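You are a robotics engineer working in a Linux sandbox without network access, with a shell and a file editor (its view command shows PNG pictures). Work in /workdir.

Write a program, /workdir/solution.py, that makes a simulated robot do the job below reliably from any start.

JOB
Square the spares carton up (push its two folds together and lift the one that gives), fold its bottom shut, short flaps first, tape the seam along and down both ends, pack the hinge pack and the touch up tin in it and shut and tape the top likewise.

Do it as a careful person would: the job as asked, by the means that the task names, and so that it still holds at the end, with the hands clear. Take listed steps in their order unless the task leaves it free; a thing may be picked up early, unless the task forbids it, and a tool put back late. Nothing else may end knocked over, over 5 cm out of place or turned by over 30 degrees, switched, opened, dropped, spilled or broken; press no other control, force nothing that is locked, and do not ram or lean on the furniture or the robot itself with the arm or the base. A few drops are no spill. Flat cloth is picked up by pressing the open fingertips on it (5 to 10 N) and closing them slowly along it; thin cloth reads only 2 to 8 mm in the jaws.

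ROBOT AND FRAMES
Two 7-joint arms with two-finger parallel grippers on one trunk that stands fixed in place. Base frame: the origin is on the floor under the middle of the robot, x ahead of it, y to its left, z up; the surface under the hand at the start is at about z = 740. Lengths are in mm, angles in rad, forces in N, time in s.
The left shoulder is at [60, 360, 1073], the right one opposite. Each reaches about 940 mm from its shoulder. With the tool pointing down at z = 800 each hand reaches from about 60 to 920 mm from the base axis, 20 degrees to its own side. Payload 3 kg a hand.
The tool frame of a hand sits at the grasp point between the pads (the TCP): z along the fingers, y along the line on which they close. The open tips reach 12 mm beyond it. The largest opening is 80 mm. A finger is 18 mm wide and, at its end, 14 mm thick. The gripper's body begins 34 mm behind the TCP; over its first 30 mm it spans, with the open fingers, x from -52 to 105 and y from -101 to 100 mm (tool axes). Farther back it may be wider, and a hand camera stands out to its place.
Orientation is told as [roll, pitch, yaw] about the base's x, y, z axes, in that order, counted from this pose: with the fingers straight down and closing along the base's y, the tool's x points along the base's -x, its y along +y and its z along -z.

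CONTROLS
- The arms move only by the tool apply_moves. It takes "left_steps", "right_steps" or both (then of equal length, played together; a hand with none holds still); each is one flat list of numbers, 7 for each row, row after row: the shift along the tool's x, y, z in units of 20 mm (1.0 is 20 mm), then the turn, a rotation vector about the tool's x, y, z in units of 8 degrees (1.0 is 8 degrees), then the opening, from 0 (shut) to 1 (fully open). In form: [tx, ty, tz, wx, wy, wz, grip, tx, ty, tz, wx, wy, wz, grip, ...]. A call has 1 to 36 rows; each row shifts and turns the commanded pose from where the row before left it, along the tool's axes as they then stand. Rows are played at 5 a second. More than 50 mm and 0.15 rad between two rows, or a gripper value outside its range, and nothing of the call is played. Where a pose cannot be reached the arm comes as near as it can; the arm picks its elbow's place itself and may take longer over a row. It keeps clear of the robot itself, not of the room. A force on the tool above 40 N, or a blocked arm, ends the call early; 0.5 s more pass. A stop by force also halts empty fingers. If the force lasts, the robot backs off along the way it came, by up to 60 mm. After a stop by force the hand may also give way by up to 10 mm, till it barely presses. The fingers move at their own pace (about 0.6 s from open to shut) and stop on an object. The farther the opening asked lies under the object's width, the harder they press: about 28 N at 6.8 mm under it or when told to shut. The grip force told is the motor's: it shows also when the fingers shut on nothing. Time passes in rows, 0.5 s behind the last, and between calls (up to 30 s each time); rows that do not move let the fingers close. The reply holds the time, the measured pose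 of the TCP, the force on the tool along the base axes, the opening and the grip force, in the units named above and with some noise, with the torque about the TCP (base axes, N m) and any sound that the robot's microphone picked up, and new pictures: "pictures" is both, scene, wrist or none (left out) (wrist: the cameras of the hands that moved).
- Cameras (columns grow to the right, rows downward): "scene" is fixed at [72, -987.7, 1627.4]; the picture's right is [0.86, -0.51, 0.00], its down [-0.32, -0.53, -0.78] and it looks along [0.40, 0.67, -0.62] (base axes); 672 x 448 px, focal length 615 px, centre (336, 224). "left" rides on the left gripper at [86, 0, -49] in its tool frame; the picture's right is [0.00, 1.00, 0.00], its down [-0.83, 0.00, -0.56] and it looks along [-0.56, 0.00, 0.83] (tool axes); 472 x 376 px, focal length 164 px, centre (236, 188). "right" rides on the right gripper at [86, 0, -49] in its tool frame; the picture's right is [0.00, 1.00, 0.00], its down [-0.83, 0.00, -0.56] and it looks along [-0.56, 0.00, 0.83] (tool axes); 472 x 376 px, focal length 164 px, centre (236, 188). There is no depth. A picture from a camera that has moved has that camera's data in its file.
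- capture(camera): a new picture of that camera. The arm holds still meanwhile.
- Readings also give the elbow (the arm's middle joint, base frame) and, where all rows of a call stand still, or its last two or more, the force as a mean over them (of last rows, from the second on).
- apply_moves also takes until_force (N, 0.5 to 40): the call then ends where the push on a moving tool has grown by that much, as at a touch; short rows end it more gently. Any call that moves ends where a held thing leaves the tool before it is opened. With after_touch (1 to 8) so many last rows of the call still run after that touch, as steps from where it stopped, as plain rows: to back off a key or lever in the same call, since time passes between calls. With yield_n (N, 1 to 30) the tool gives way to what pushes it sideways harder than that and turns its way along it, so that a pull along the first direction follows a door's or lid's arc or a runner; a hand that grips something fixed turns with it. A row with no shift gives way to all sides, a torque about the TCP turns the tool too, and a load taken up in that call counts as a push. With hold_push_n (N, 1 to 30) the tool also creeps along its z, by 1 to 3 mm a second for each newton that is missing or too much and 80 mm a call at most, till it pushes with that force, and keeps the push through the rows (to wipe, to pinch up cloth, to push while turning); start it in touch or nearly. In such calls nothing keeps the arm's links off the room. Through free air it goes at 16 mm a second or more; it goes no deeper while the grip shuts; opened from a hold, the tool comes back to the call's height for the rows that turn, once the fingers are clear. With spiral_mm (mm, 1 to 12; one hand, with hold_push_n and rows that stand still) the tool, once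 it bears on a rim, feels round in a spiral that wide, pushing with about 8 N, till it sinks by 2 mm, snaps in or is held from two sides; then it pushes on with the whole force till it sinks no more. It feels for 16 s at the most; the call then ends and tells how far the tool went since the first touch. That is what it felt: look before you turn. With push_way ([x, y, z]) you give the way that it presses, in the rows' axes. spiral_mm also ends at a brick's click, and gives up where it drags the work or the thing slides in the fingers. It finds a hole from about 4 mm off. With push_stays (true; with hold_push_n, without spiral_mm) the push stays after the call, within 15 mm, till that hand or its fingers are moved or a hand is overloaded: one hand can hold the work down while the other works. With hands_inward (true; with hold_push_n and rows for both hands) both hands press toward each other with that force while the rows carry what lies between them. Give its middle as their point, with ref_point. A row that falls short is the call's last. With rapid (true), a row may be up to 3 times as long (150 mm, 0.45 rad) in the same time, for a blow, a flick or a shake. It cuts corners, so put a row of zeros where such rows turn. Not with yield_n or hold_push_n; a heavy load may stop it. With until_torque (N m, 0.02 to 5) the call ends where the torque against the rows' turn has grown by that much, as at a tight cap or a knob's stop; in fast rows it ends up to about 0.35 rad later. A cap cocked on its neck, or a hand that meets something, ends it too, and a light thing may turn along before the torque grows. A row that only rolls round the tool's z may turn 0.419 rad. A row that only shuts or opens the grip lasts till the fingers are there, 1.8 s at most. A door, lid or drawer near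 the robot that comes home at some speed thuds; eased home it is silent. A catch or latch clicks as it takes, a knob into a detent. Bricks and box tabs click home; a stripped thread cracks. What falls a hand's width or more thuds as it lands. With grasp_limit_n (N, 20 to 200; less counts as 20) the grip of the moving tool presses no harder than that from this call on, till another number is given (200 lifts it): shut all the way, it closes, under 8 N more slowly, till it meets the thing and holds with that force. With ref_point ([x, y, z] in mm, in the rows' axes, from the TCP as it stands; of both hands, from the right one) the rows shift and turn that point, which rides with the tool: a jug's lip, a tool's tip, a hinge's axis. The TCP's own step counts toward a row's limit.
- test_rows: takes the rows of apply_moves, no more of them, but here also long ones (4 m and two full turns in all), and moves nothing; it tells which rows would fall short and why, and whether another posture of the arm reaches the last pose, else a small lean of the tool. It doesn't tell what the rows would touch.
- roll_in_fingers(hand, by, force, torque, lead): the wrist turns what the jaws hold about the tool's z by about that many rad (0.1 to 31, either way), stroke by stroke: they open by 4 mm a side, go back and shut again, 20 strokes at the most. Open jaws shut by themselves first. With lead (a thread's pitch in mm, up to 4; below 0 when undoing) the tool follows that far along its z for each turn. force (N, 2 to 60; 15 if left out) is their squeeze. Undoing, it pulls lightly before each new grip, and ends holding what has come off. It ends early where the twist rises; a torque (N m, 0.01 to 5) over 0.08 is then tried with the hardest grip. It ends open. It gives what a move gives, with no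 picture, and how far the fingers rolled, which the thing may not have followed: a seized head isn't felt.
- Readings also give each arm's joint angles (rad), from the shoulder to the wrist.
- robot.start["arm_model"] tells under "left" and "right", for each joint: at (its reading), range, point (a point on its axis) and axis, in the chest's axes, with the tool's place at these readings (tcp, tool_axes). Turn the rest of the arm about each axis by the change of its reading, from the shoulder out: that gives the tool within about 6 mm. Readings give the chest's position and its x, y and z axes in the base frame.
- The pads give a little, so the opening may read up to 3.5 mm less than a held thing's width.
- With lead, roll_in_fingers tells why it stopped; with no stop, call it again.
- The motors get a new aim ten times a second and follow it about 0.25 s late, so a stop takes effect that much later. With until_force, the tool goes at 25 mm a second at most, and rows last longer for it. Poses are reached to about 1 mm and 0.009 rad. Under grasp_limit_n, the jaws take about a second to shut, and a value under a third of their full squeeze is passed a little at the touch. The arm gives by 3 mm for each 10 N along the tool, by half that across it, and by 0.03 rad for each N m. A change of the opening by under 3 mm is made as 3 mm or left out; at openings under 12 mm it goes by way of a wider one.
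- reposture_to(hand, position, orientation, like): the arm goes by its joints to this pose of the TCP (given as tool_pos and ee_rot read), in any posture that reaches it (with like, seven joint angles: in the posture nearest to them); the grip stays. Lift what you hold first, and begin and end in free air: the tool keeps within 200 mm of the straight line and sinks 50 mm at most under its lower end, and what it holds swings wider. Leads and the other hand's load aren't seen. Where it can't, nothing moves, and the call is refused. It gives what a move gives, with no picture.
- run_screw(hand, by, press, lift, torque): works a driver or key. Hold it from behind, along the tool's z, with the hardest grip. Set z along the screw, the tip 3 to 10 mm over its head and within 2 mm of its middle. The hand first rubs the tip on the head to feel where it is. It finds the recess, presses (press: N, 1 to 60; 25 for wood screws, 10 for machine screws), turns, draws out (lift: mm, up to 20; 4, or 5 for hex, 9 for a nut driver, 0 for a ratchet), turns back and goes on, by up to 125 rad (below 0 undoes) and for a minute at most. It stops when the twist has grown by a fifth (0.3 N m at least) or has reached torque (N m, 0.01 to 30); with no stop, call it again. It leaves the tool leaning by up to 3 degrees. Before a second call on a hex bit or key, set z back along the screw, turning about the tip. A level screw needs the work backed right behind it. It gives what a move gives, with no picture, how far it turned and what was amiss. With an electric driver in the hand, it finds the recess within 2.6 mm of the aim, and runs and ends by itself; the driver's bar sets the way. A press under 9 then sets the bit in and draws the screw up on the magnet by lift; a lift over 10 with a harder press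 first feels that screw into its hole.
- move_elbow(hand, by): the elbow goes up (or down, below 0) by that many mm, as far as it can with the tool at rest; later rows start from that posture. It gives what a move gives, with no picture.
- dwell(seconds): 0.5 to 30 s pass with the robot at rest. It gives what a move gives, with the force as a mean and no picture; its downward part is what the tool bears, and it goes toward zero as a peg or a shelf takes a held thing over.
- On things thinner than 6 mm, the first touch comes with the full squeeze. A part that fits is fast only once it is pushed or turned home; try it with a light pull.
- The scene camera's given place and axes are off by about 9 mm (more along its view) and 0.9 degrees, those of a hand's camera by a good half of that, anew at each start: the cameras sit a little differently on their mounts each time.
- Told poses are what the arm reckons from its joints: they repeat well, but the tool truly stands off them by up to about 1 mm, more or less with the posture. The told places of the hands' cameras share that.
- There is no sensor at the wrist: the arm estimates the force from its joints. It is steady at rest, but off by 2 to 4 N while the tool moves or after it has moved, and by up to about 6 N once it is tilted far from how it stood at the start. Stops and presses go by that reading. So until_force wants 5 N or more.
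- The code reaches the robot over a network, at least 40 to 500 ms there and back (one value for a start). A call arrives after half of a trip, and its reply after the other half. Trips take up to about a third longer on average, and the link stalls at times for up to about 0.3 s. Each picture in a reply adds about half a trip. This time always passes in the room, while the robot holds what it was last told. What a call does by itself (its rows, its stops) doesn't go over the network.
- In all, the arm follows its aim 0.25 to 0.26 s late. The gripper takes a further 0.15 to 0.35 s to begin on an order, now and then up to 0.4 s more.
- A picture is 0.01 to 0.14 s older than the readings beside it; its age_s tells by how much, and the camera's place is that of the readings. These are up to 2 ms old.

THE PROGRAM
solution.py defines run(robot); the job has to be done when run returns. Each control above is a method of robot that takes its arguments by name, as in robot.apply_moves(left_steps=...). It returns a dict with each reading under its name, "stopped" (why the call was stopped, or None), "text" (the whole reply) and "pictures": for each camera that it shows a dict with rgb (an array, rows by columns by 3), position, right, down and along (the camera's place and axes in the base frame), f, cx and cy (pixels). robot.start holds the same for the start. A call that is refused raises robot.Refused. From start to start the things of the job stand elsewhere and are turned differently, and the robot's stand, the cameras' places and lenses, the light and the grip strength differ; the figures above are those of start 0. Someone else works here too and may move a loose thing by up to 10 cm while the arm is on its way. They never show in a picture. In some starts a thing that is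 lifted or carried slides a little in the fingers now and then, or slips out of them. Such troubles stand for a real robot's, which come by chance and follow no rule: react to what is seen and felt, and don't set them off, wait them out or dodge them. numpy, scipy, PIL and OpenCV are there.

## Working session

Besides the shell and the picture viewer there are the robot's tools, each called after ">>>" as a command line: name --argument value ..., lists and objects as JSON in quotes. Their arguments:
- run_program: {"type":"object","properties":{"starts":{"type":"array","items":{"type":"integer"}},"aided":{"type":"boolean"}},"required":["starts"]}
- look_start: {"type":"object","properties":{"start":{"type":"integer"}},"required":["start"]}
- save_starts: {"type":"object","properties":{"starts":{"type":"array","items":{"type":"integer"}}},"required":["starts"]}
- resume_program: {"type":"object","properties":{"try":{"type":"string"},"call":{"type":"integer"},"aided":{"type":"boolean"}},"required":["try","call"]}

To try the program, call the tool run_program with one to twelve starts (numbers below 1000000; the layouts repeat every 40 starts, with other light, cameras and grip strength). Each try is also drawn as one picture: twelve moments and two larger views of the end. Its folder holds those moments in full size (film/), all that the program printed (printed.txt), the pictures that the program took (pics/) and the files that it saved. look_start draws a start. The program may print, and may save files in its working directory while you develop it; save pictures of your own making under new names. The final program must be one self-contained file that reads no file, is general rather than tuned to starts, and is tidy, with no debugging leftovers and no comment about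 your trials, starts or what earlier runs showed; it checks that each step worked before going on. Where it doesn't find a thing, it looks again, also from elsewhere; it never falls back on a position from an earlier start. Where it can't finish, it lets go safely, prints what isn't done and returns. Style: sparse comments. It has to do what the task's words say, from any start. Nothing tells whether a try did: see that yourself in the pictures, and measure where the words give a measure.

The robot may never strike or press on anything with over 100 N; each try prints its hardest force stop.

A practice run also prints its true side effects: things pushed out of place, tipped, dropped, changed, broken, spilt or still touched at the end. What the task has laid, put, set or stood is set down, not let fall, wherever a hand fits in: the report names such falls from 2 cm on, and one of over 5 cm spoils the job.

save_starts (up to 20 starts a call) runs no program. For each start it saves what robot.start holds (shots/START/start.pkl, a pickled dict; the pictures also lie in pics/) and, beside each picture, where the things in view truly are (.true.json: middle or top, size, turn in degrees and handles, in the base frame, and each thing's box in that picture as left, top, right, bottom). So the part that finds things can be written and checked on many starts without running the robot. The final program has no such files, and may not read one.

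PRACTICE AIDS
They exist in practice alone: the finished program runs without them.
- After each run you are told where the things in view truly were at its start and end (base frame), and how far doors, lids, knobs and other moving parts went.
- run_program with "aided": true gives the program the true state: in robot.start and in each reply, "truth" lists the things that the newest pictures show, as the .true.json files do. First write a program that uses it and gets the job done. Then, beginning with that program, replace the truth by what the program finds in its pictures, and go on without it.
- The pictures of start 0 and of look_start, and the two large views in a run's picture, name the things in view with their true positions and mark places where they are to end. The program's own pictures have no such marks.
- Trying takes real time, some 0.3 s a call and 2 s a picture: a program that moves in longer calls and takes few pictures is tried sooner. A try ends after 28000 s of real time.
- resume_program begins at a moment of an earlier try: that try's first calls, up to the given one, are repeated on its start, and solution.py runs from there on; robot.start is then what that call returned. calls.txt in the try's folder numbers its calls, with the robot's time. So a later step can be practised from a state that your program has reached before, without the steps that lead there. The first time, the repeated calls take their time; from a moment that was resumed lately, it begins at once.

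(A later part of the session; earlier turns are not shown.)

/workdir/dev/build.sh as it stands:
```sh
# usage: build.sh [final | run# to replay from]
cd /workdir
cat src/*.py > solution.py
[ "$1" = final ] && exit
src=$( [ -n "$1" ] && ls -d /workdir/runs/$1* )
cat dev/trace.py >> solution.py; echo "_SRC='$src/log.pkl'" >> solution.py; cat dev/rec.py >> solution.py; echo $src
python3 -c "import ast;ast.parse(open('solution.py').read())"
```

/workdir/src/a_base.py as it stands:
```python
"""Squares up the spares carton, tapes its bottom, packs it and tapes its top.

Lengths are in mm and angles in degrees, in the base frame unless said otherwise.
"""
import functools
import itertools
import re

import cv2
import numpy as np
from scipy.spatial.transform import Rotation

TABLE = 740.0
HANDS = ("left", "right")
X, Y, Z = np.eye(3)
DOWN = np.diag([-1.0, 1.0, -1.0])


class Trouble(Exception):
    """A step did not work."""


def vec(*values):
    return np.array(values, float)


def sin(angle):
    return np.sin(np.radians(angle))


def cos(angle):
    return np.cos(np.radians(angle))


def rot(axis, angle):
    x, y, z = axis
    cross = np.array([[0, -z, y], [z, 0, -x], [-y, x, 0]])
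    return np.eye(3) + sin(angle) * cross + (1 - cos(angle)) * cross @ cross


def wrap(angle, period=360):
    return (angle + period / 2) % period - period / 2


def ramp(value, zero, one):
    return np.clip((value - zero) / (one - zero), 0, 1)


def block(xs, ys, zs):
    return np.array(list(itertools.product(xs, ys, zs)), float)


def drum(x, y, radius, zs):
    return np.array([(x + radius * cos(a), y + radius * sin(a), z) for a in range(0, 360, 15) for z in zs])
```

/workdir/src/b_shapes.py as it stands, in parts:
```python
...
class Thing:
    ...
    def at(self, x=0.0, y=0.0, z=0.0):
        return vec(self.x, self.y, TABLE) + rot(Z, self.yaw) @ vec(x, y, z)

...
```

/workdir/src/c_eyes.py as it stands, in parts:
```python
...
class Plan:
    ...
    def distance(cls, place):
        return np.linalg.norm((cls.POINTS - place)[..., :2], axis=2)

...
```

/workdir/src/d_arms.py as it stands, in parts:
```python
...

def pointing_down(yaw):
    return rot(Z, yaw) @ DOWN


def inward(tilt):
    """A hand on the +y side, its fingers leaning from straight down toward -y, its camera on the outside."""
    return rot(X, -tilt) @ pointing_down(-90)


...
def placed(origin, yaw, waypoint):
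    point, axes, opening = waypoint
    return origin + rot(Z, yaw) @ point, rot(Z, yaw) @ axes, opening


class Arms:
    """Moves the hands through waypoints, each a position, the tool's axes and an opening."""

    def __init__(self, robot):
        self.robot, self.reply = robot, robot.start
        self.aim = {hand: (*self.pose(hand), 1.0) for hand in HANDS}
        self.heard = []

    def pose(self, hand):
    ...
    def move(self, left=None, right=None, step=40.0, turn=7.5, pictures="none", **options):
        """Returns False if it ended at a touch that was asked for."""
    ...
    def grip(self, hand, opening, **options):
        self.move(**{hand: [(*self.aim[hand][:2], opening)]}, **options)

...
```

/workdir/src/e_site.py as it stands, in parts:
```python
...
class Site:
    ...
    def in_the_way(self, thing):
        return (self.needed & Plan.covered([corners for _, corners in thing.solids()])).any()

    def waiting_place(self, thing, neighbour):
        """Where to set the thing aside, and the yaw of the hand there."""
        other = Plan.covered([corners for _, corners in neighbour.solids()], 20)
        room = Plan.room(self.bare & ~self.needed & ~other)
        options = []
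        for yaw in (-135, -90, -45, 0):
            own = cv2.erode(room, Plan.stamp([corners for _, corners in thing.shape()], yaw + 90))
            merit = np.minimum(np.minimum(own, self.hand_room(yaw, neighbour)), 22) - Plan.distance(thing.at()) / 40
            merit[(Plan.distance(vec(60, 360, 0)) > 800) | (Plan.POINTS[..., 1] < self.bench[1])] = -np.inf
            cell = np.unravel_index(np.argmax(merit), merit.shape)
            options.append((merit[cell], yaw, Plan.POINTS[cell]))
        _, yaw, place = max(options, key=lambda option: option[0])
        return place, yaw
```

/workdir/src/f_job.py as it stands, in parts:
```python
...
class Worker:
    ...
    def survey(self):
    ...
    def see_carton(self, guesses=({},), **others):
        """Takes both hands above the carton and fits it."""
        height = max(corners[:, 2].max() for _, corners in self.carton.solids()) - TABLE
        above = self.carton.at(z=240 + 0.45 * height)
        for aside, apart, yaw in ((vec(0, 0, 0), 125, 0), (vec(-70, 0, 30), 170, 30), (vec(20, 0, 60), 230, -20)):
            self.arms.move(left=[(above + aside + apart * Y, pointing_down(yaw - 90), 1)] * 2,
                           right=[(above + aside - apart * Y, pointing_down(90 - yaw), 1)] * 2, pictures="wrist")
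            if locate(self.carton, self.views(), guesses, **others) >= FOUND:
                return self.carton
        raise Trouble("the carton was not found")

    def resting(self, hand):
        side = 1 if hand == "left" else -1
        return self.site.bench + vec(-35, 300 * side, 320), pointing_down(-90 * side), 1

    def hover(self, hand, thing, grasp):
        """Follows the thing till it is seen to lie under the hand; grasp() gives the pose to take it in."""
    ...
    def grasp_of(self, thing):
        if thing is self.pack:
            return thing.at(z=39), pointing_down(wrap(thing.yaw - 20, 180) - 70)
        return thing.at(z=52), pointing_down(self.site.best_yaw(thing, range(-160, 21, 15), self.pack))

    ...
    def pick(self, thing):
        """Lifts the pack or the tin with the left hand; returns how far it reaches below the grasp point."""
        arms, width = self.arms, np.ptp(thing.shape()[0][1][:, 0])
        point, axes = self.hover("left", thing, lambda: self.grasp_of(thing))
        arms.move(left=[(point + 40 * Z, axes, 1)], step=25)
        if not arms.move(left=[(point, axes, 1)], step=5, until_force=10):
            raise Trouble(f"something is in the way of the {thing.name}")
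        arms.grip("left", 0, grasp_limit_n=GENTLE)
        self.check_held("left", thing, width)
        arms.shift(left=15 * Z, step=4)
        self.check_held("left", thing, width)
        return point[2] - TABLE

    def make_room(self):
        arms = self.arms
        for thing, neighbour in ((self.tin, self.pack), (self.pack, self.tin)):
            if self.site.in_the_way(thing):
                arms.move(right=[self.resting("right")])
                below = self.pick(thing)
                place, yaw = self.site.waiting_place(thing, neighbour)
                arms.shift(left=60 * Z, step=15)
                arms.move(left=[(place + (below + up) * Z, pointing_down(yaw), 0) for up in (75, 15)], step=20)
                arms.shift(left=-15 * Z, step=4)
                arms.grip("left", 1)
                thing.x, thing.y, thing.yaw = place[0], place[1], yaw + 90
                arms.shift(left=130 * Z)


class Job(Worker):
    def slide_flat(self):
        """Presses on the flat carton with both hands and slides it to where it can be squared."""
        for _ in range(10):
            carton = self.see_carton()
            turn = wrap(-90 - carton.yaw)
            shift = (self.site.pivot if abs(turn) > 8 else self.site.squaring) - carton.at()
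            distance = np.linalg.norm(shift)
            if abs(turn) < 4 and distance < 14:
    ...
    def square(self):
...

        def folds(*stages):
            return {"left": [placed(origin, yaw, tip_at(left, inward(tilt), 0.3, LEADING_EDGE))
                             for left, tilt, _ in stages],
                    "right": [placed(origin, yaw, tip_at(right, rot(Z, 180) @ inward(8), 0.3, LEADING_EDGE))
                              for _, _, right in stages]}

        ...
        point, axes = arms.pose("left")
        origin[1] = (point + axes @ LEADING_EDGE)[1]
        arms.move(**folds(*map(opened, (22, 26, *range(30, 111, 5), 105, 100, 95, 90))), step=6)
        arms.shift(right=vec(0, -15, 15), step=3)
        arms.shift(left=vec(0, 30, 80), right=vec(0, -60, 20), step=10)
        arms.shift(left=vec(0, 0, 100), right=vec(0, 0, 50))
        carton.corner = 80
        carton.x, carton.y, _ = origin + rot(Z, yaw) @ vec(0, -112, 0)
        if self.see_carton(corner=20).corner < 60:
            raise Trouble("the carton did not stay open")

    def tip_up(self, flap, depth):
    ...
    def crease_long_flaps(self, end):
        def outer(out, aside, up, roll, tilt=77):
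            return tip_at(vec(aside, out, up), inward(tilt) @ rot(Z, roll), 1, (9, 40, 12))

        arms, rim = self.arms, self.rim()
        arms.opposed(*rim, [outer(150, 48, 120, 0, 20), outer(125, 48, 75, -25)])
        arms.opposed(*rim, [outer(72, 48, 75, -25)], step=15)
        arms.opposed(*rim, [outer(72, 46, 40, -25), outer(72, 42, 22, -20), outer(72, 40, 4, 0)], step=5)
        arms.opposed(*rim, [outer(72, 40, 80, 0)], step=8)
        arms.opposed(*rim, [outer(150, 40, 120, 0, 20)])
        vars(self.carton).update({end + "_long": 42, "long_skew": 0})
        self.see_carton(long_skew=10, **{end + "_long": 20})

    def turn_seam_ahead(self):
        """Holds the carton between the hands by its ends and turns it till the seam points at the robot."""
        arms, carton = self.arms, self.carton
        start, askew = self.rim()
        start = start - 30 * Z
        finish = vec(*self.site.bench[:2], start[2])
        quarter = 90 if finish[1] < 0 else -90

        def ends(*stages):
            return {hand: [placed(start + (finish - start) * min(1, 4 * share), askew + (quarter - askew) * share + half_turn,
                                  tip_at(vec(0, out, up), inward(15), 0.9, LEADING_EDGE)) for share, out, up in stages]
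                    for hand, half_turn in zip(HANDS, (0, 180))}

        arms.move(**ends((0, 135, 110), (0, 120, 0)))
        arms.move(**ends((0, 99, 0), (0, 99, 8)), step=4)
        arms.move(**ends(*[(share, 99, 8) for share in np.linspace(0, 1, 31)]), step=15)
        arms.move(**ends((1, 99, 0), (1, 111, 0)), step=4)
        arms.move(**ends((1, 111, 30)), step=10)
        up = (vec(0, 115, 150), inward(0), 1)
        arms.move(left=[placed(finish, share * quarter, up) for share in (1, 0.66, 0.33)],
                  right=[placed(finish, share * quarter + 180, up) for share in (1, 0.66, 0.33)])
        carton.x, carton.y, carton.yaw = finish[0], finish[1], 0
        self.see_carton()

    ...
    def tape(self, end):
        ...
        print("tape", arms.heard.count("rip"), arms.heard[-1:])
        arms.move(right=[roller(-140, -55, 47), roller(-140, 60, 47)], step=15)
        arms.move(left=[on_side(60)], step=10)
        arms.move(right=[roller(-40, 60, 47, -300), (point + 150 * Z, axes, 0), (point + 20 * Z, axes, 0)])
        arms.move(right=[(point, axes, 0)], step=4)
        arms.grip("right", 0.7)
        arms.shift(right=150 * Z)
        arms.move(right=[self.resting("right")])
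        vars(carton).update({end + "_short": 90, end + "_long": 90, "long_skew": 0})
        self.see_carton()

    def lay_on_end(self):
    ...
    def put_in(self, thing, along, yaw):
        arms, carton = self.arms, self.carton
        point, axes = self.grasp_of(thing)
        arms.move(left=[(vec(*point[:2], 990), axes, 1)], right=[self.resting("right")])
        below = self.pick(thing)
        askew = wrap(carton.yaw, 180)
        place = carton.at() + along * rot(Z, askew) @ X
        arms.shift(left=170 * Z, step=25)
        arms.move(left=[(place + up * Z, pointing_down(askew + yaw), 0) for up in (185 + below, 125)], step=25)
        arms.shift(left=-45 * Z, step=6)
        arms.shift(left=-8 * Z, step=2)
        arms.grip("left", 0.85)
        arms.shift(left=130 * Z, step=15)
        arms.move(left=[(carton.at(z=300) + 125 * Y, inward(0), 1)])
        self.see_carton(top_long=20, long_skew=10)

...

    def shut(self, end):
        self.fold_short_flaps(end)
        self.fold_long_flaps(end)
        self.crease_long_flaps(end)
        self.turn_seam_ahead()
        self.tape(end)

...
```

```bash
cd /workdir && tail -n 12 runs/040_start36/out.txt | cut -c1-200; grep -v '^ ' runs/040_start36/out.txt | tail -5| cut -c1-250;  grep -E '^#|SEE|Troub' runs/040_start40/out.txt | tail -n 4 | cut -c1-250; cut -c1-220 runs/040_start58/out.txt
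```

```text
  File "solution.py", line 1036, in run
    Job(robot).do()
    ~~~~~~~~~~~~~^^
  File "solution.py", line 1020, in do
    self.make_room()
    ~~~~~~~~~~~~~~^^
  File "solution.py", line 674, in make_room
    arms.move(left=[(place + (below + up) * Z, pointing_down(yaw), 0) for up in (75, 15)], step=20)
    ~~~~~~~~~^^^^^^^^^^^^^^^^^^^^^^^^^^^^^^^^^^^^^^^^^^^^^^^^^^^^^^^^^^^^^^^^^^^^^^^^^^^^^^^^^^^^^^
  File "solution.py", line 486, in move
    raise Trouble(stop or "a pose was out of reach")
<run_path>.Trouble: stopped in row 3 (left hand): the held thing left the tool; the commanded pose is now the measured one
#11 pick:662 t28 L[603 304 794] F[-2 0 -4] w49.1 lw=2 
#12 make_room:673 t29 L[603 305 854] F[-1 -2 -4] w49.1 lw=2 
#13 make_room:674 t30 L[559 330 854] F[0 -1 1] lw=2 stopped in row 3 (left hand): the held thing left the tool; the commanded pose is now the measured one
Traceback (most recent call last):
<run_path>.Trouble: stopped in row 3 (left hand): the held thing left the tool; the commanded pose is now the measured one
#27 make_room:678 t57 L[524 265 909] F[-2 -1 0] lw=2 
#28 see_carton:619 t60 L[686 -134 981] F[-3 -1 -1] R[695 -404 986] F[1 0 -0] lw=2 left hand out of reach, approached as far as the arm can: row 12 (row 12: the arm is stretched; short by 21.0 mm and 0.07 rad)
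    raise Trouble(stop or "a pose was out of reach")
<run_path>.Trouble: a pose was out of reach
#1 survey:591 t2 L[560 419 1080] F[1 1 -0] R[560 -420 1080] F[-1 -2 -1] lw=2 
#2 survey:591 t5 L[520 180 1050] F[1 1 -0] R[520 -180 1050] F[2 -1 0] lw=2 
#3 survey:591 t8 L[601 129 1080] F[0 1 2] R[601 -130 1080] F[-0 -1 -0] lw=2 
#4 survey:591 t11 L[701 200 1020] F[-1 -0 0] R[700 -200 1020] F[-0 -0 1] lw=2 
#5 survey:591 t14 L[650 379 1060] F[1 -1 1] R[650 -380 1060] F[1 1 0] lw=2 
   SEE hinge pack q0.88 [550.6  69.   10.7] {} err [-0.4  0.  -0.3]
   SEE touch up tin q0.84 [707.  123.9  -1.5] {} err [ 0.   0.9 -3.5]
   SEE tape gun q0.87 [ 587.8 -442.9    7.5] {} err [0.8 1.1 0.5]
#6 make_room:670 t17 R[559 -335 1060] F[0 -1 1] lw=2 
#7 hover:635 t20 L[708 123 922] F[-1 2 0] lw=2 
   SEE touch up tin q0.79 [707.6 123.2   4.1] {} err [0.6 0.2 2.1]
#8 pick:657 t21 L[708 122 833] F[1 -1 2] lw=2 
#9 pick:658 t24 L[708 123 792] F[0 2 2] lw=2 
#10 pick:660 t26 L[708 123 792] F[0 2 2] w55.8 lw=2 
#11 pick:662 t27 L[709 123 807] F[-0 -2 -2] w55.8 lw=2 
#12 make_room:673 t28 L[708 123 868] F[0 1 -2] w55.8 lw=2 
#13 make_room:674 t31 L[726 255 807] F[0 1 -1] w55.8 lw=2 
#14 make_room:675 t33 L[725 255 792] F[-1 -0 2] w55.8 lw=2 
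#15 make_room:676 t34 L[725 255 792] F[0 -0 1] lw=2 
#16 make_room:678 t35 L[726 255 923] F[1 -0 1] lw=2 
#17 make_room:670 t36 R[560 -335 1060] F[0 -1 1] lw=2 
#18 hover:635 t38 L[551 69 910] F[-0 1 0] lw=2 
   SEE hinge pack q0.92 [550.6  69.2  10.4] {} err [-0.4  0.2 -0.6]
#19 pick:657 t40 L[551 69 819] F[-0 1 0] lw=2 
#20 pick:658 t42 L[551 69 779] F[1 -0 1] lw=2 
#21 pick:660 t44 L[551 69 779] F[1 -0 1] w49.2 lw=2 
#22 pick:662 t45 L[551 69 794] F[0 -0 -2] w49.2 lw=2 
#23 make_room:673 t47 L[550 69 854] F[-1 -1 -1] w49.2 lw=2 
#24 make_room:674 t50 L[521 264 795] F[-0 1 1] w49.2 lw=2 
#25 make_room:675 t52 L[520 265 780] F[-1 -0 -0] w49.2 lw=2 
#26 make_room:676 t53 L[520 265 779] F[-1 0 1] lw=2 
#27 make_room:678 t54 L[520 264 910] F[1 -0 -1] lw=2 
#28 see_carton:619 t57 L[664 -3 986] F[-2 1 0] R[663 -254 985] F[1 -1 0] lw=2 
   SEE spares carton q0.98 [ 663.6 -127.9   27.2] {} 
#29 slide_flat:699 t60 L[664 -32 781] F[0 0 0] R[664 -223 780] F[1 1 -0] lw=2 
#30 slide_flat:700 t61 L[665 -32 764] F[-0 1 6] R[664 -223 764] F[-2 -1 9] lw=2 
#31 slide_flat:701 t66 L[629 45 764] F[1 -3 4] R[630 -145 764] F[3 -6 7] lw=2 
#32 slide_flat:702 t67 L[628 47 801] F[-0 2 1] R[627 -144 800] F[1 -0 0] lw=2 
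#33 see_carton:619 t69 L[665 -3 986] F[1 1 1] R[664 -253 985] F[-0 -1 0] lw=2 
   SEE spares carton q0.98 [628.8 -49.9  27.9] {} 
#34 slide_flat:699 t71 L[575 26 781] F[0 1 2] R[685 -128 780] F[0 -1 0] lw=2 
#35 slide_flat:700 t73 L[576 27 764] F[-1 1 7] R[685 -128 764] F[-1 -1 9] lw=2 
#36 slide_flat:701 t78 L[686 22 764] F[-2 4 8] R[579 -135 764] F[4 -2 8] lw=2 
#37 slide_flat:702 t79 L[686 22 801] F[0 -0 1] R[576 -134 800] F[0 -0 -1] lw=2 
#38 see_carton:619 t81 L[631 75 986] F[-0 -0 0] R[630 -176 985] F[1 0 0] lw=2 
   SEE spares carton q0.98 [632.3 -54.1 -39. ] {} 
#39 slide_flat:699 t83 L[593 31 782] F[-1 0 2] R[674 -140 781] F[0 -1 0] lw=2 
#40 slide_flat:700 t84 L[593 32 763] F[-2 2 6] R[675 -141 764] F[-3 -2 10] lw=2 
#41 slide_flat:701 t89 L[673 30 763] F[-1 4 3] R[591 -142 764] F[4 -2 7] lw=2 
#42 slide_flat:702 t90 L[672 30 801] F[0 1 0] R[590 -142 799] F[-0 -1 -2] lw=2 
#43 see_carton:619 t92 L[634 70 986] F[-0 0 1] R[633 -180 986] F[-0 -1 -0] lw=2 
   SEE spares carton q0.98 [631.8 -54.3 -89.2] {} err [ 0.3  0.7 -0.2]
#44 see_carton:619 t93 L[633 70 986] F[-0 1 1] R[632 -180 986] F[-0 -1 -0] lw=2 
   SEE spares carton q0.98 [631.7 -54.5 -89.3] {} err [ 0.2  0.5 -0.3]
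#45 square:725 t95 L[631 135 771] F[-0 -1 1] R[635 -246 775] F[-1 -2 1] lw=2 
#46 square:727 t97 L[631 131 755] F[1 1 3] R[635 -241 760] F[-0 -1 0] lw=2 
#47 square:729 t99 L[633 124 755] F[-1 19 6] R[635 -235 760] F[-0 -19 1] lw=2 
#48 square:730 t100 L[633 124 755] F[0 18 5] R[634 -235 771] F[-0 -17 -1] lw=7 
#49 square:736 t103 L[633 123 755] F[1 16 6] R[635 -231 796] F[-0 -14 1] lw=17 
#50 square:739 t110 L[631 126 757] F[3 5 -0] R[633 -111 895] F[0 -7 3] lw=90 
#51 square:739 t116 L[631 124 756] F[2 2 1] R[633 -97 894] F[1 -0 0] lw=105 
#52 square:740 t119 R[634 -112 909] F[-0 1 -2] lw=77 
#53 square:741 t121 L[630 154 837] F[3 0 0] R[633 -171 929] F[0 -0 -1] lw=77 
#54 square:742 t122 L[631 155 936] F[2 0 0] R[633 -172 979] F[-0 -0 -1] lw=77 
#55 see_carton:619 t124 L[632 126 1046] F[-0 -0 0] R[631 -125 1044] F[0 -1 0] lw=77 
   SEE spares carton q0.84 [631.3 -24.6 -89.4] {'corner': 77} err [0.3 0.4 nan]
#56 tip_up:761 t126 L[461 -22 962] F[-0 0 1] R[560 -335 1059] F[2 -0 -0] lw=77 
#57 tip_up:762 t129 L[476 -44 882] F[1 0 6] lw=77 
#58 tip_up:763 t131 L[530 -43 882] F[2 0 6] lw=77 
#59 tip_up:764 t134 L[530 -43 882] F[2 0 6] w3.3 lw=77 
#60 tip_up:767 t138 L[664 -53 962] F[-2 -0 2] w3.3 lw=76 
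#61 tip_up:768 t140 L[664 -52 961] F[-1 -1 1] lw=76 
#62 tip_up:769 t140 L[664 -52 1021] F[1 0 -1] lw=76 
#63 see_carton:619 t142 L[596 90 1086] F[1 -0 0] R[596 -160 1085] F[0 -1 1] lw=76 
   SEE spares carton q0.92 [594.8 -33.7 -89.6] {'corner': 76} err [-0.2 -0.2  0.4]
#64 fold_short_flaps:791 t145 L[595 100 960] F[5 -0 4] R[596 -169 958] F[-3 -4 1] lw=76 
#65 fold_short_flaps:792 t149 L[595 41 918] F[6 1 8] R[596 -109 916] F[-3 -4 6] ftf=1 lbf=88 lw=91 rbf=90 
#66 fold_short_flaps:793 t152 L[595 100 974] F[4 -1 2] R[596 -168 973] F[-4 -2 0] ftf=1 lbf=43 lw=89 rbf=44 
#67 fold_short_flaps:794 t154 L[595 112 1036] F[2 -0 1] R[597 -179 1036] F[-1 -1 -2] ftf=1 lbf=43 lw=89 rbf=44 
#68 see_carton:619 t156 L[596 91 1087] F[1 -1 0] R[596 -159 1085] F[0 -2 -1] ftf=1 lbf=43 lw=89 rbf=44 
   SEE spares carton q0.90 [594.9 -33.2 -89.5] {'corner': 89, 'long_skew': 0, 'bottom_short': 44, 'bottom_long': 0} err [-0.1  0.8  0.5]
#69 fold_long_flaps:804 t159 L[656 101 969] F[4 -0 3] R[535 -168 968] F[-3 -4 1] ftf=1 lbf=43 lw=89 rbf=44 
#70 fold_long_flaps:805 t164 L[642 38 930] F[4 0 7] R[550 -106 930] F[-2 -3 8] lbf=94 lw=89 rbf=94 
#71 fold_long_flaps:807 t174 L[612 38 935] F[11 -2 16] R[581 -104 935] F[-8 -2 19] bbf=52 fbf=55 lbf=88 lw=89 rbf=88 
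#72 fold_long_flaps:807 t178 L[607 40 930] F[14 -3 17] R[586 -105 930] F[-11 -3 22] bbf=69 fbf=70 lbf=89 lw=89 rbf=89 
#73 fold_long_flaps:808 t182 L[620 37 945] F[0 4 15] R[572 -101 945] F[3 -1 14] bbf=35 fbf=36 lbf=90 lw=87 rbf=89 
#74 fold_long_flaps:809 t186 L[621 94 968] F[4 -1 4] R[571 -162 967] F[-3 -2 1] bbf=35 fbf=36 ftf=1 lbf=88 lw=88 rbf=88 
#75 fold_long_flaps:810 t188 L[598 111 1038] F[1 0 -1] R[593 -178 1036] F[-1 -2 -0] bbf=35 fbf=36 ftf=1 lbf=88 lw=88 rbf=88 
#76 see_carton:619 t190 L[596 91 1082] F[-0 -1 1] R[596 -158 1082] F[0 -0 -1] bbf=35 fbf=36 ftf=1 lbf=88 lw=88 rbf=88 
   SEE spares carton q0.92 [595.1 -33.2 -87.3] {'long_skew': 1, 'bottom_short': 89, 'bottom_long': 35} err [ 0.6  0.8 -0.3]
#77 crease_long_flaps:819 t193 L[605 97 1005] F[6 2 3] R[587 -165 1004] F[-2 -3 1] bbf=35 fbf=36 ftf=1 lbf=88 lw=88 rbf=88 
#78 crease_long_flaps:820 t194 L[607 44 1005] F[5 1 2] R[585 -112 1004] F[-2 -6 1] bbf=35 fbf=36 ftf=1 lbf=88 lw=88 rbf=88 
#79 crease_long_flaps:821 t199 L[591 46 920] F[4 1 10] R[600 -114 920] F[-3 -4 11] bbf=90 btf=2 fbf=90 lbf=90 lw=88 rbf=90 
#80 crease_long_flaps:822 t201 L[592 46 994] F[6 0 3] R[601 -115 993] F[-2 -3 -1] bbf=44 btf=1 fbf=44 lbf=88 lw=88 rbf=88 
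#81 crease_long_flaps:823 t204 L[590 112 1037] F[2 0 2] R[604 -178 1036] F[-0 -2 0] bbf=44 btf=1 fbf=44 lbf=88 lw=88 rbf=88 
#82 see_carton:619 t206 L[596 91 1079] F[-0 1 -1] R[597 -158 1078] F[0 -1 -0] bbf=44 btf=1 fbf=44 lbf=88 lw=88 rbf=88 
   SEE spares carton q0.93 [596.6 -33.3 -87.4] {'long_skew': 1, 'bottom_long': 43} err [0.6 1.2 0.6]
#83 turn_seam_ahead:840 t209 L[592 96 882] F[2 0 0] R[604 -165 880] F[0 -1 0] bbf=44 btf=1 fbf=44 lbf=88 lw=88 rbf=88 
#84 turn_seam_ahead:841 t211 L[594 81 889] F[2 12 1] R[604 -150 888] F[0 -13 -1] bbf=42 btf=1 fbf=42 lbf=86 lw=90 rbf=86 
#85 turn_seam_ahead:842 t218 L[480 -37 890] F[-8 1 1] R[711 -37 890] F[9 -2 -0] bbf=41 btf=1 fbf=41 lbf=86 lw=90 rbf=86 
#86 turn_seam_ahead:843 t219 L[472 -36 883] F[2 2 2] R[720 -37 880] F[-0 -2 0] bbf=41 btf=1 fbf=41 lbf=86 lw=90 rbf=86 
#87 turn_seam_ahead:844 t220 L[472 -35 912] F[0 -0 -1] R[720 -37 911] F[0 -2 -1] bbf=41 btf=1 fbf=41 lbf=86 lw=90 rbf=86 
#88 turn_seam_ahead:846 t222 L[476 -35 964] F[1 1 1] R[714 -36 985] F[0 -1 -0] bbf=41 btf=1 fbf=41 lbf=86 lw=90 rbf=86 left hand out of reach, approached as far as the arm can: row 2 (row 2: the arm would meet the other 
Traceback (most recent call last):
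  File "solution.py", line 1118, in run
    try: _run(_Rec(robot,_SRC))
         ~~~~^^^^^^^^^^^^^^^^^^
  File "solution.py", line 1081, in run
    def run(robot): _run0(_Tr(robot))
                    ~~~~~^^^^^^^^^^^^
  File "solution.py", line 1036, in run
    Job(robot).do()
    ~~~~~~~~~~~~~^^
  File "solution.py", line 1024, in do
    self.shut("bottom")
    ~~~~~~~~~^^^^^^^^^^
  File "solution.py", line 1015, in shut
    self.turn_seam_ahead()
    ~~~~~~~~~~~~~~~~~~~~^^
  File "solution.py", line 846, in turn_seam_ahead
    arms.move(left=[placed(finish, share * quarter, up) for share in (1, 0.66, 0.33)],
    ~~~~~~~~~^^^^^^^^^^^^^^^^^^^^^^^^^^^^^^^^^^^^^^^^^^^^^^^^^^^^^^^^^^^^^^^^^^^^^^^^^
  File "solution.py", line 486, in move
    raise Trouble(stop or "a pose was out of reach")
<run_path>.Trouble: a pose was out of reach
```

```bash
cd /workdir && python3 - <<'E'
p='src/d_arms.py'; s=open(p).read()
s=s.replace('''class Arms:''','''def within_reach(hand, point):
    """The nearest point that a hand which points down gets to."""
    outward = (point - SHOULDERS[hand]) * (1, 1, 0)
    return point - outward * max(0, 1 - REACH / np.linalg.norm(outward))


class Arms:''')
s=s.replace('''def pointing_down(yaw):''','''SHOULDERS = {"left": vec(60, 360, 1073), "right": vec(60, -360, 1073)}
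REACH = 780


def pointing_down(yaw):''')
open(p,'w').write(s)
p='src/e_site.py'; s=open(p).read()
s=s.replace('Plan.distance(vec(60, 360, 0)) > 800','Plan.distance(SHOULDERS["left"]) > REACH')
open(p,'w').write(s)

p='src/f_job.py'; s=open(p).read()
s=s.replace('''            self.arms.move(left=[(above + aside + apart * Y, pointing_down(yaw - 90), 1)] * 2,
                           right=[(above + aside - apart * Y, pointing_down(90 - yaw), 1)] * 2, pictures="wrist")
''','''            paths = {hand: [(within_reach(hand, above + aside + side * apart * Y), pointing_down(side * (yaw - 90)), 1)] * 2
                     for hand, side in zip(HANDS, (1, -1))}
            self.arms.move(**paths, pictures="wrist")
''')
i=s.index("    def make_room"); j=s.index("        def folds(")
s=s[:i]+'''    def set_aside(self, thing):
        arms = self.arms
        neighbour = self.pack if thing is self.tin else self.tin
        below = self.pick(thing)
        place, yaw = self.site.waiting_place(thing, neighbour)
        arms.shift(left=55 * Z, step=15)
        arms.move(left=[(place + (below + up) * Z, pointing_down(yaw), 0) for up in (70, 15)], step=20)
        arms.shift(left=-15 * Z, step=4)
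        arms.grip("left", 1)
        thing.x, thing.y, thing.yaw = place[0], place[1], yaw + 90
        self.hover("left", thing, lambda: self.grasp_of(thing))


class Job(Worker):
    def slide_flat(self):
        """Presses on the flat carton and slides it toward where it can be squared."""
        carton = self.carton
        turn = wrap(-90 - carton.yaw)
        shift = (self.site.pivot if abs(turn) > 8 else self.site.squaring) - carton.at()
        turn = np.clip(turn, -70, 70) if np.linalg.norm(shift) < 30 else 0

        def pressing(hand, share, height, out=95):
            yaw = (share - 0.5) * turn + 180 * (hand == "right")
            return placed(carton.at(z=height) + share * shift, yaw, (out * Y, inward(0), 0.6))

        able = [hand for hand in HANDS if np.allclose(within_reach(hand, pressing(hand, 0, 0)[0]), pressing(hand, 0, 0)[0])]
        hands, out = (HANDS, 95) if len(able) == 2 else (["left" if carton.y > 0 else "right"], 0)

        def go(stages, step):
            self.arms.move(**{hand: [pressing(hand, *stage, out) if hand in hands else self.resting(hand) for stage in stages]
                              for hand in HANDS}, step=step)

        go([(0, 100), (0, 40)], 40)
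        go([(0, 20)], 5)
        go([(share, 20) for share in np.linspace(0.1, 1, 10)], 8)
        go([(1, 60)], 15)
        carton.x, carton.y, carton.yaw = carton.x + shift[0], carton.y + shift[1], carton.yaw + turn

    def square(self):
        """Pushes the folds together, lifts the right one and takes it past upright, as the card springs back."""
        arms, carton = self.arms, self.carton
        origin, yaw = carton.at(-170), carton.yaw + 90

'''+s[j:]
s=s.replace('''        if self.see_carton(corner=20).corner < 60:
            raise Trouble("the carton did not stay open")
''','')
import re
i=s.index("class Job")
s=s[:i]+re.sub(r"        self\.see_carton\(.*\)\n","",s[i:])
s=s.replace('''        point, axes = self.hover("left", thing, lambda: self.grasp_of(thing))
''','''        point, axes = self.grasp_of(thing)
        arms.move(left=[(within_reach("left", vec(*point[:2], arms.aim["left"][0][2])), axes, 1)], right=[self.resting("right")])
        point, axes = self.hover("left", thing, lambda: self.grasp_of(thing))
''')
s=s.replace('''        point, axes = self.grasp_of(thing)
        arms.move(left=[(vec(*point[:2], 990), axes, 1)], right=[self.resting("right")])
''','')
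s=s.replace('''        arms.move(left=[(carton.at(z=300) + 125 * Y, inward(0), 1)])
''','''        self.waiting.remove(thing)
''')
i=s.index("        up = (vec(0, 115, 150)"); j=s.index("        carton.x, carton.y, carton.yaw = finish[0], finish[1], 0")
s=s[:i]+"        arms.move(**ends((1, 111, 110), (0.7, 118, 130), (0.35, 130, 150)))\n"+s[j:]
s=s.replace('''        vars(carton).update({end + "_short": 90, end + "_long": 90, "long_skew": 0})
''','''        vars(carton).update({end + "_short": 90, end + "_long": 90, "long_skew": 0})
        self.taped.append(end)
''')
i=s.index("    def shut(self")
s=s[:i]+'''    def open_end(self):
        return "top" if self.taped else "bottom"

    def look(self):
        carton = self.carton
        figures = {"corner": 10} if carton.corner > 5 and not self.taped else {}
        upper = {"top": "bottom", "bottom": "top"}.get(carton.rest)
        if upper:
            figures.update({upper + "_short": 10, upper + "_long": 20, "long_skew": 10})
        self.see_carton(**figures)

    def next_step(self):
        """The step that the state last seen calls for."""
        carton, end = self.carton, self.open_end()
        for thing in self.waiting[::-1]:
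            if carton.corner < 50 and self.site.in_the_way(thing):
                return self.set_aside, thing
        if carton.corner < 50:
            ready = abs(wrap(carton.yaw + 90)) < 4 and np.linalg.norm(carton.at() - self.site.squaring) < 14
            return (self.square if ready else self.slide_flat),
        if carton.rest == "side":
            return self.stand_on_top_flaps,
        if end == "top" and carton.rest != "bottom":
            return (self.lay_on_end if carton.rest == "top" else self.stand_on_bottom),
        short, long = getattr(carton, end + "_short"), getattr(carton, end + "_long")
        if end == "top" and self.waiting:
            if long > -20:
                return self.spread_long_flaps,
            return (self.put_in, self.pack, -42, -179.5) if self.pack in self.waiting else (self.put_in, self.tin, 42, 0)
        if long < -16:
            return self.raise_long_flaps,
        across = abs(wrap(carton.yaw, 180)) > 45
        if long < 20 and not across:
            return self.turn_seam_across,
        if long < 20:
            return (self.fold_short_flaps if short < 25 else self.fold_long_flaps), end
        if across and end not in self.creased:
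            return self.crease_long_flaps, end
        if across:
            return self.turn_seam_ahead,
        return self.tape, end

    def let_go(self):
        arms = self.arms
        arms.move(**{hand: [(*arms.aim[hand][:2], max(0.9, arms.aim[hand][2]))] for hand in HANDS})
        arms.shift(step=15, **{hand: Z * np.clip(1040 - arms.aim[hand][0][2], 0, 160) for hand in HANDS})

    def do(self):
        self.waiting, self.taped, self.creased = [self.pack, self.tin], [], []
        self.survey()
        tries = collections.Counter()
        while "top" not in self.taped:
            step, *what = self.next_step()
            tries[step, *what] += 1
            if tries[step, *what] > (8 if step == self.slide_flat else 3):
                raise Trouble(f"{step.__name__} does not work")
            try:
                step(*what)
            except Trouble as trouble:
                print(f"{step.__name__}: {trouble}")
                if "limit" in str(trouble) or "reach" in str(trouble):
                    raise
                self.let_go()
            self.look()


def run(robot):
    Job(robot).do()
'''
s=s.replace('''        vars(self.carton).update({end + "_long": 42, "long_skew": 0})
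''','''        vars(self.carton).update({end + "_long": 42, "long_skew": 0})
        self.creased.append(end)
''')
open(p,'w').write(s)
p='src/a_base.py'; s=open(p).read()
s=s.replace("import functools","import collections\nimport functools")
open(p,'w').write(s)
E
python3 --version; sh dev/build.sh
```

```text
Python 3.13.15
```

>>> run_program --starts '[40,61]' --aided true

```text
start 40: the program ran to its end; ended at 374 s after 146 calls; force stops 0; side effects: none; picture: runs/041_start40/film.png
truly, at the start (base frame, mm): spares carton middle [704.0, -206.0, 742.0], turned -100.0 degrees; hinge pack middle [542.0, 132.0, 760.0], turned 125.0 degrees; spares carton inside top [663.0, -199.0, 813.0], turned -100.0 degrees; touch up tin middle [648.0, 19.0, 769.0], turned -95.0 degrees; circuit breaker middle [635.0, 325.0, 778.0], turned -90.0 degrees; circuit breaker middle [635.0, 375.0, 778.0], turned -90.0 degrees; circuit breaker middle [765.0, 340.0, 778.0], turned -90.0 degrees; thumb screw middle [535.0, 410.0, 758.0], turned -90.0 degrees; fault current switch middle [635.0, 440.0, 778.0], turned -90.0 degrees; circuit breaker middle [765.0, 390.0, 778.0], turned -90.0 degrees; spares carton back bottom flap middle [597.0, -329.0, 751.0], turned to 0.0 degrees (shut 90.0, open 0.0); circuit breaker middle [765.0, 440.0, 778.0], turned -90.0 degrees; spares carton back wall middle [680.0, -344.0, 751.0], turned to 178.0 degrees (shut 90.0, open 0.0); spares carton front bottom flap middle [622.0, -192.0, 742.0], turned to 0.0 degrees (shut 90.0, open 0.0); spares carton left bottom flap middle [631.0, -163.0, 748.0], turned to 0.0 degrees (shut 90.0, open 0.0); spares carton back top flap middle [762.0, -359.0, 751.0], turned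 to 0.0 degrees (shut 90.0, open 0.0)
truly, at the end (base frame, mm): spares carton middle [599.0, -176.0, 779.0], turned -178.0 degrees; hinge pack middle [524.0, 266.0, 760.0], turned -90.0 degrees; spares carton inside top [596.0, -94.0, 791.0], turned -178.0 degrees; touch up tin middle [746.0, 222.0, 769.0], turned -160.0 degrees; spares carton back top flap middle [597.0, -114.0, 937.0], turned to -5.9 degrees (shut 90.0, open 0.0); spares carton left top flap middle [701.0, -167.0, 887.0], turned to -0.1 degrees (shut 90.0, open 0.0); spares carton right top flap middle [497.0, -174.0, 887.0], turned to 0.5 degrees (shut 90.0, open 0.0); spares carton front top flap middle [601.0, -232.0, 842.0], turned to -6.3 degrees (shut 90.0, open 0.0); spares carton back wall middle [595.0, -64.0, 869.0], turned to 90.2 degrees (shut 90.0, open 0.0); spares carton left wall middle [699.0, -117.0, 824.0], turned to 89.8 degrees (shut 90.0, open 0.0); spares carton right wall middle [495.0, -124.0, 824.0], turned to 89.8 degrees (shut 90.0, open 0.0); circuit breaker middle [635.0, 325.0, 778.0], turned -90.0 degrees; spares carton left bottom flap middle [662.0, -89.0, 788.0], turned to 86.9 degrees (shut 90.0, open 0.0); spares carton right bottom flap middle [530.0, -94.0, 788.0], turned to 86.9 degrees (shut 90.0, open 0.0); circuit breaker middle [635.0, 375.0, 778.0], turned -90.0 degrees; spares carton back bottom flap middle [594.0, -42.0, 797.0], turned to 50.7 degrees (shut 90.0, open 0.0)
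truly, parts that move: spares carton back bottom flap turns from 90 (shut) to 0 (open) degrees: 0 at the start, -0.1 to 90.4 on the way, 50.7 at the end; spares carton back wall turns from 90 (shut) to 0 (open) degrees: 178 at the start, 77.6 to 178 on the way, 90.2 at the end; spares carton front bottom flap turns from 90 (shut) to 0 (open) degrees: 0 at the start, 0 to 90.3 on the way, 51.3 at the end; spares carton left bottom flap turns from 90 (shut) to 0 (open) degrees: 0 at the start, 0 to 93.9 on the way, 86.9 at the end; spares carton back top flap turns from 90 (shut) to 0 (open) degrees: 0 at the start, -5.9 to 2.4 on the way, -5.9 at the end; spares carton left wall turns from 90 (shut) to 0 (open) degrees: 2 at the start, 2 to 102.4 on the way, 89.8 at the end; spares carton left top flap turns from 90 (shut) to 0 (open) degrees: 0 at the start, -0.1 to 0.3 on the way, -0.1 at the end; spares carton front top flap turns from 90 (shut) to 0 (open) degrees: 0 at the start, -6.3 to 2.9 on the way, -6.3 at the end
CRASH

start 61: the program ran to its end; ended at 37 s after 14 calls; force stops 1, the hardest at 40 N; side effects: spares paint is still touched; picture: runs/041_start61/film.png
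truly, at the start (base frame, mm): hinge pack middle [548.0, 226.0, 760.0], turned -129.0 degrees; spares carton inside top [706.0, 148.0, 813.0], turned -100.0 degrees; touch up tin middle [560.0, 57.0, 769.0], turned 64.0 degrees; circuit breaker middle [635.0, 475.0, 778.0], turned -90.0 degrees; circuit breaker middle [635.0, 525.0, 778.0], turned -90.0 degrees; thumb screw middle [535.0, 560.0, 758.0], turned -90.0 degrees; fault current switch middle [635.0, 590.0, 778.0], turned -90.0 degrees; spares carton back bottom flap middle [640.0, 18.0, 751.0], turned to 0.0 degrees (shut 90.0, open 0.0); circuit breaker middle [765.0, 490.0, 778.0], turned -90.0 degrees; blue tape gun middle [641.0, -294.0, 769.0], turned 10.0 degrees; circuit breaker middle [765.0, 540.0, 778.0], turned -90.0 degrees; spares carton back wall middle [723.0, 3.0, 751.0], turned to 178.0 degrees (shut 90.0, open 0.0); circuit breaker middle [765.0, 590.0, 778.0], turned -90.0 degrees; spares carton left bottom flap middle [674.0, 185.0, 748.0], turned to 0.0 degrees (shut 90.0, open 0.0); spares carton back top flap middle [805.0, -12.0, 751.0], turned to 0.0 degrees (shut 90.0, open 0.0); spares carton front bottom flap middle [665.0, 156.0, 742.0], turned to 0.0 degrees (shut 90.0, open 0.0)
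truly, at the end (base frame, mm): spares carton middle [748.0, 141.0, 742.0], turned -100.0 degrees; hinge pack middle [548.0, 226.0, 760.0], turned -129.0 degrees; spares carton inside top [706.0, 148.0, 813.0], turned -100.0 degrees; touch up tin middle [536.0, 375.0, 769.0], turned 44.0 degrees; circuit breaker middle [635.0, 475.0, 778.0], turned -90.0 degrees; spares carton left bottom flap middle [674.0, 185.0, 748.0], turned to 0.0 degrees (shut 90.0, open 0.0); circuit breaker middle [765.0, 490.0, 778.0], turned -90.0 degrees; spares carton front bottom flap middle [665.0, 156.0, 742.0], turned to 0.0 degrees (shut 90.0, open 0.0); circuit breaker middle [765.0, 540.0, 778.0], turned -90.0 degrees; spares carton left wall middle [753.0, 171.0, 748.0], turned to 2.0 degrees (shut 90.0, open 0.0); blue tape gun middle [641.0, -294.0, 769.0], turned 10.0 degrees; circuit breaker middle [765.0, 590.0, 778.0], turned -90.0 degrees; spares carton left top flap middle [832.0, 156.0, 748.0], turned to 0.0 degrees (shut 90.0, open 0.0); spares carton back bottom flap middle [640.0, 18.0, 751.0], turned to 0.0 degrees (shut 90.0, open 0.0); spares carton front top flap middle [830.0, 126.0, 742.0], turned to 0.0 degrees (shut 90.0, open 0.0); spares carton back wall middle [723.0, 3.0, 751.0], turned to 178.0 degrees (shut 90.0, open 0.0)
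truly, parts that move: spares carton back bottom flap turns from 90 (shut) to 0 (open) degrees: 0 at the start, 0 to 0 on the way, 0 at the end; spares carton back wall turns from 90 (shut) to 0 (open) degrees: 178 at the start, 178 to 178 on the way, 178 at the end; spares carton left bottom flap turns from 90 (shut) to 0 (open) degrees: 0 at the start, 0 to 0 on the way, 0 at the end; spares carton back top flap turns from 90 (shut) to 0 (open) degrees: 0 at the start, 0 to 0 on the way, 0 at the end; spares carton front bottom flap turns from 90 (shut) to 0 (open) degrees: 0 at the start, 0 to 0 on the way, 0 at the end; spares carton left wall turns from 90 (shut) to 0 (open) degrees: 2 at the start, 2 to 2 on the way, 2 at the end; spares carton left top flap turns from 90 (shut) to 0 (open) degrees: 0 at the start, 0 to 0 on the way, 0 at the end; spares carton front top flap turns from 90 (shut) to 0 (open) degrees: 0 at the start, 0 to 0 on the way, 0 at the end
CRASH
```

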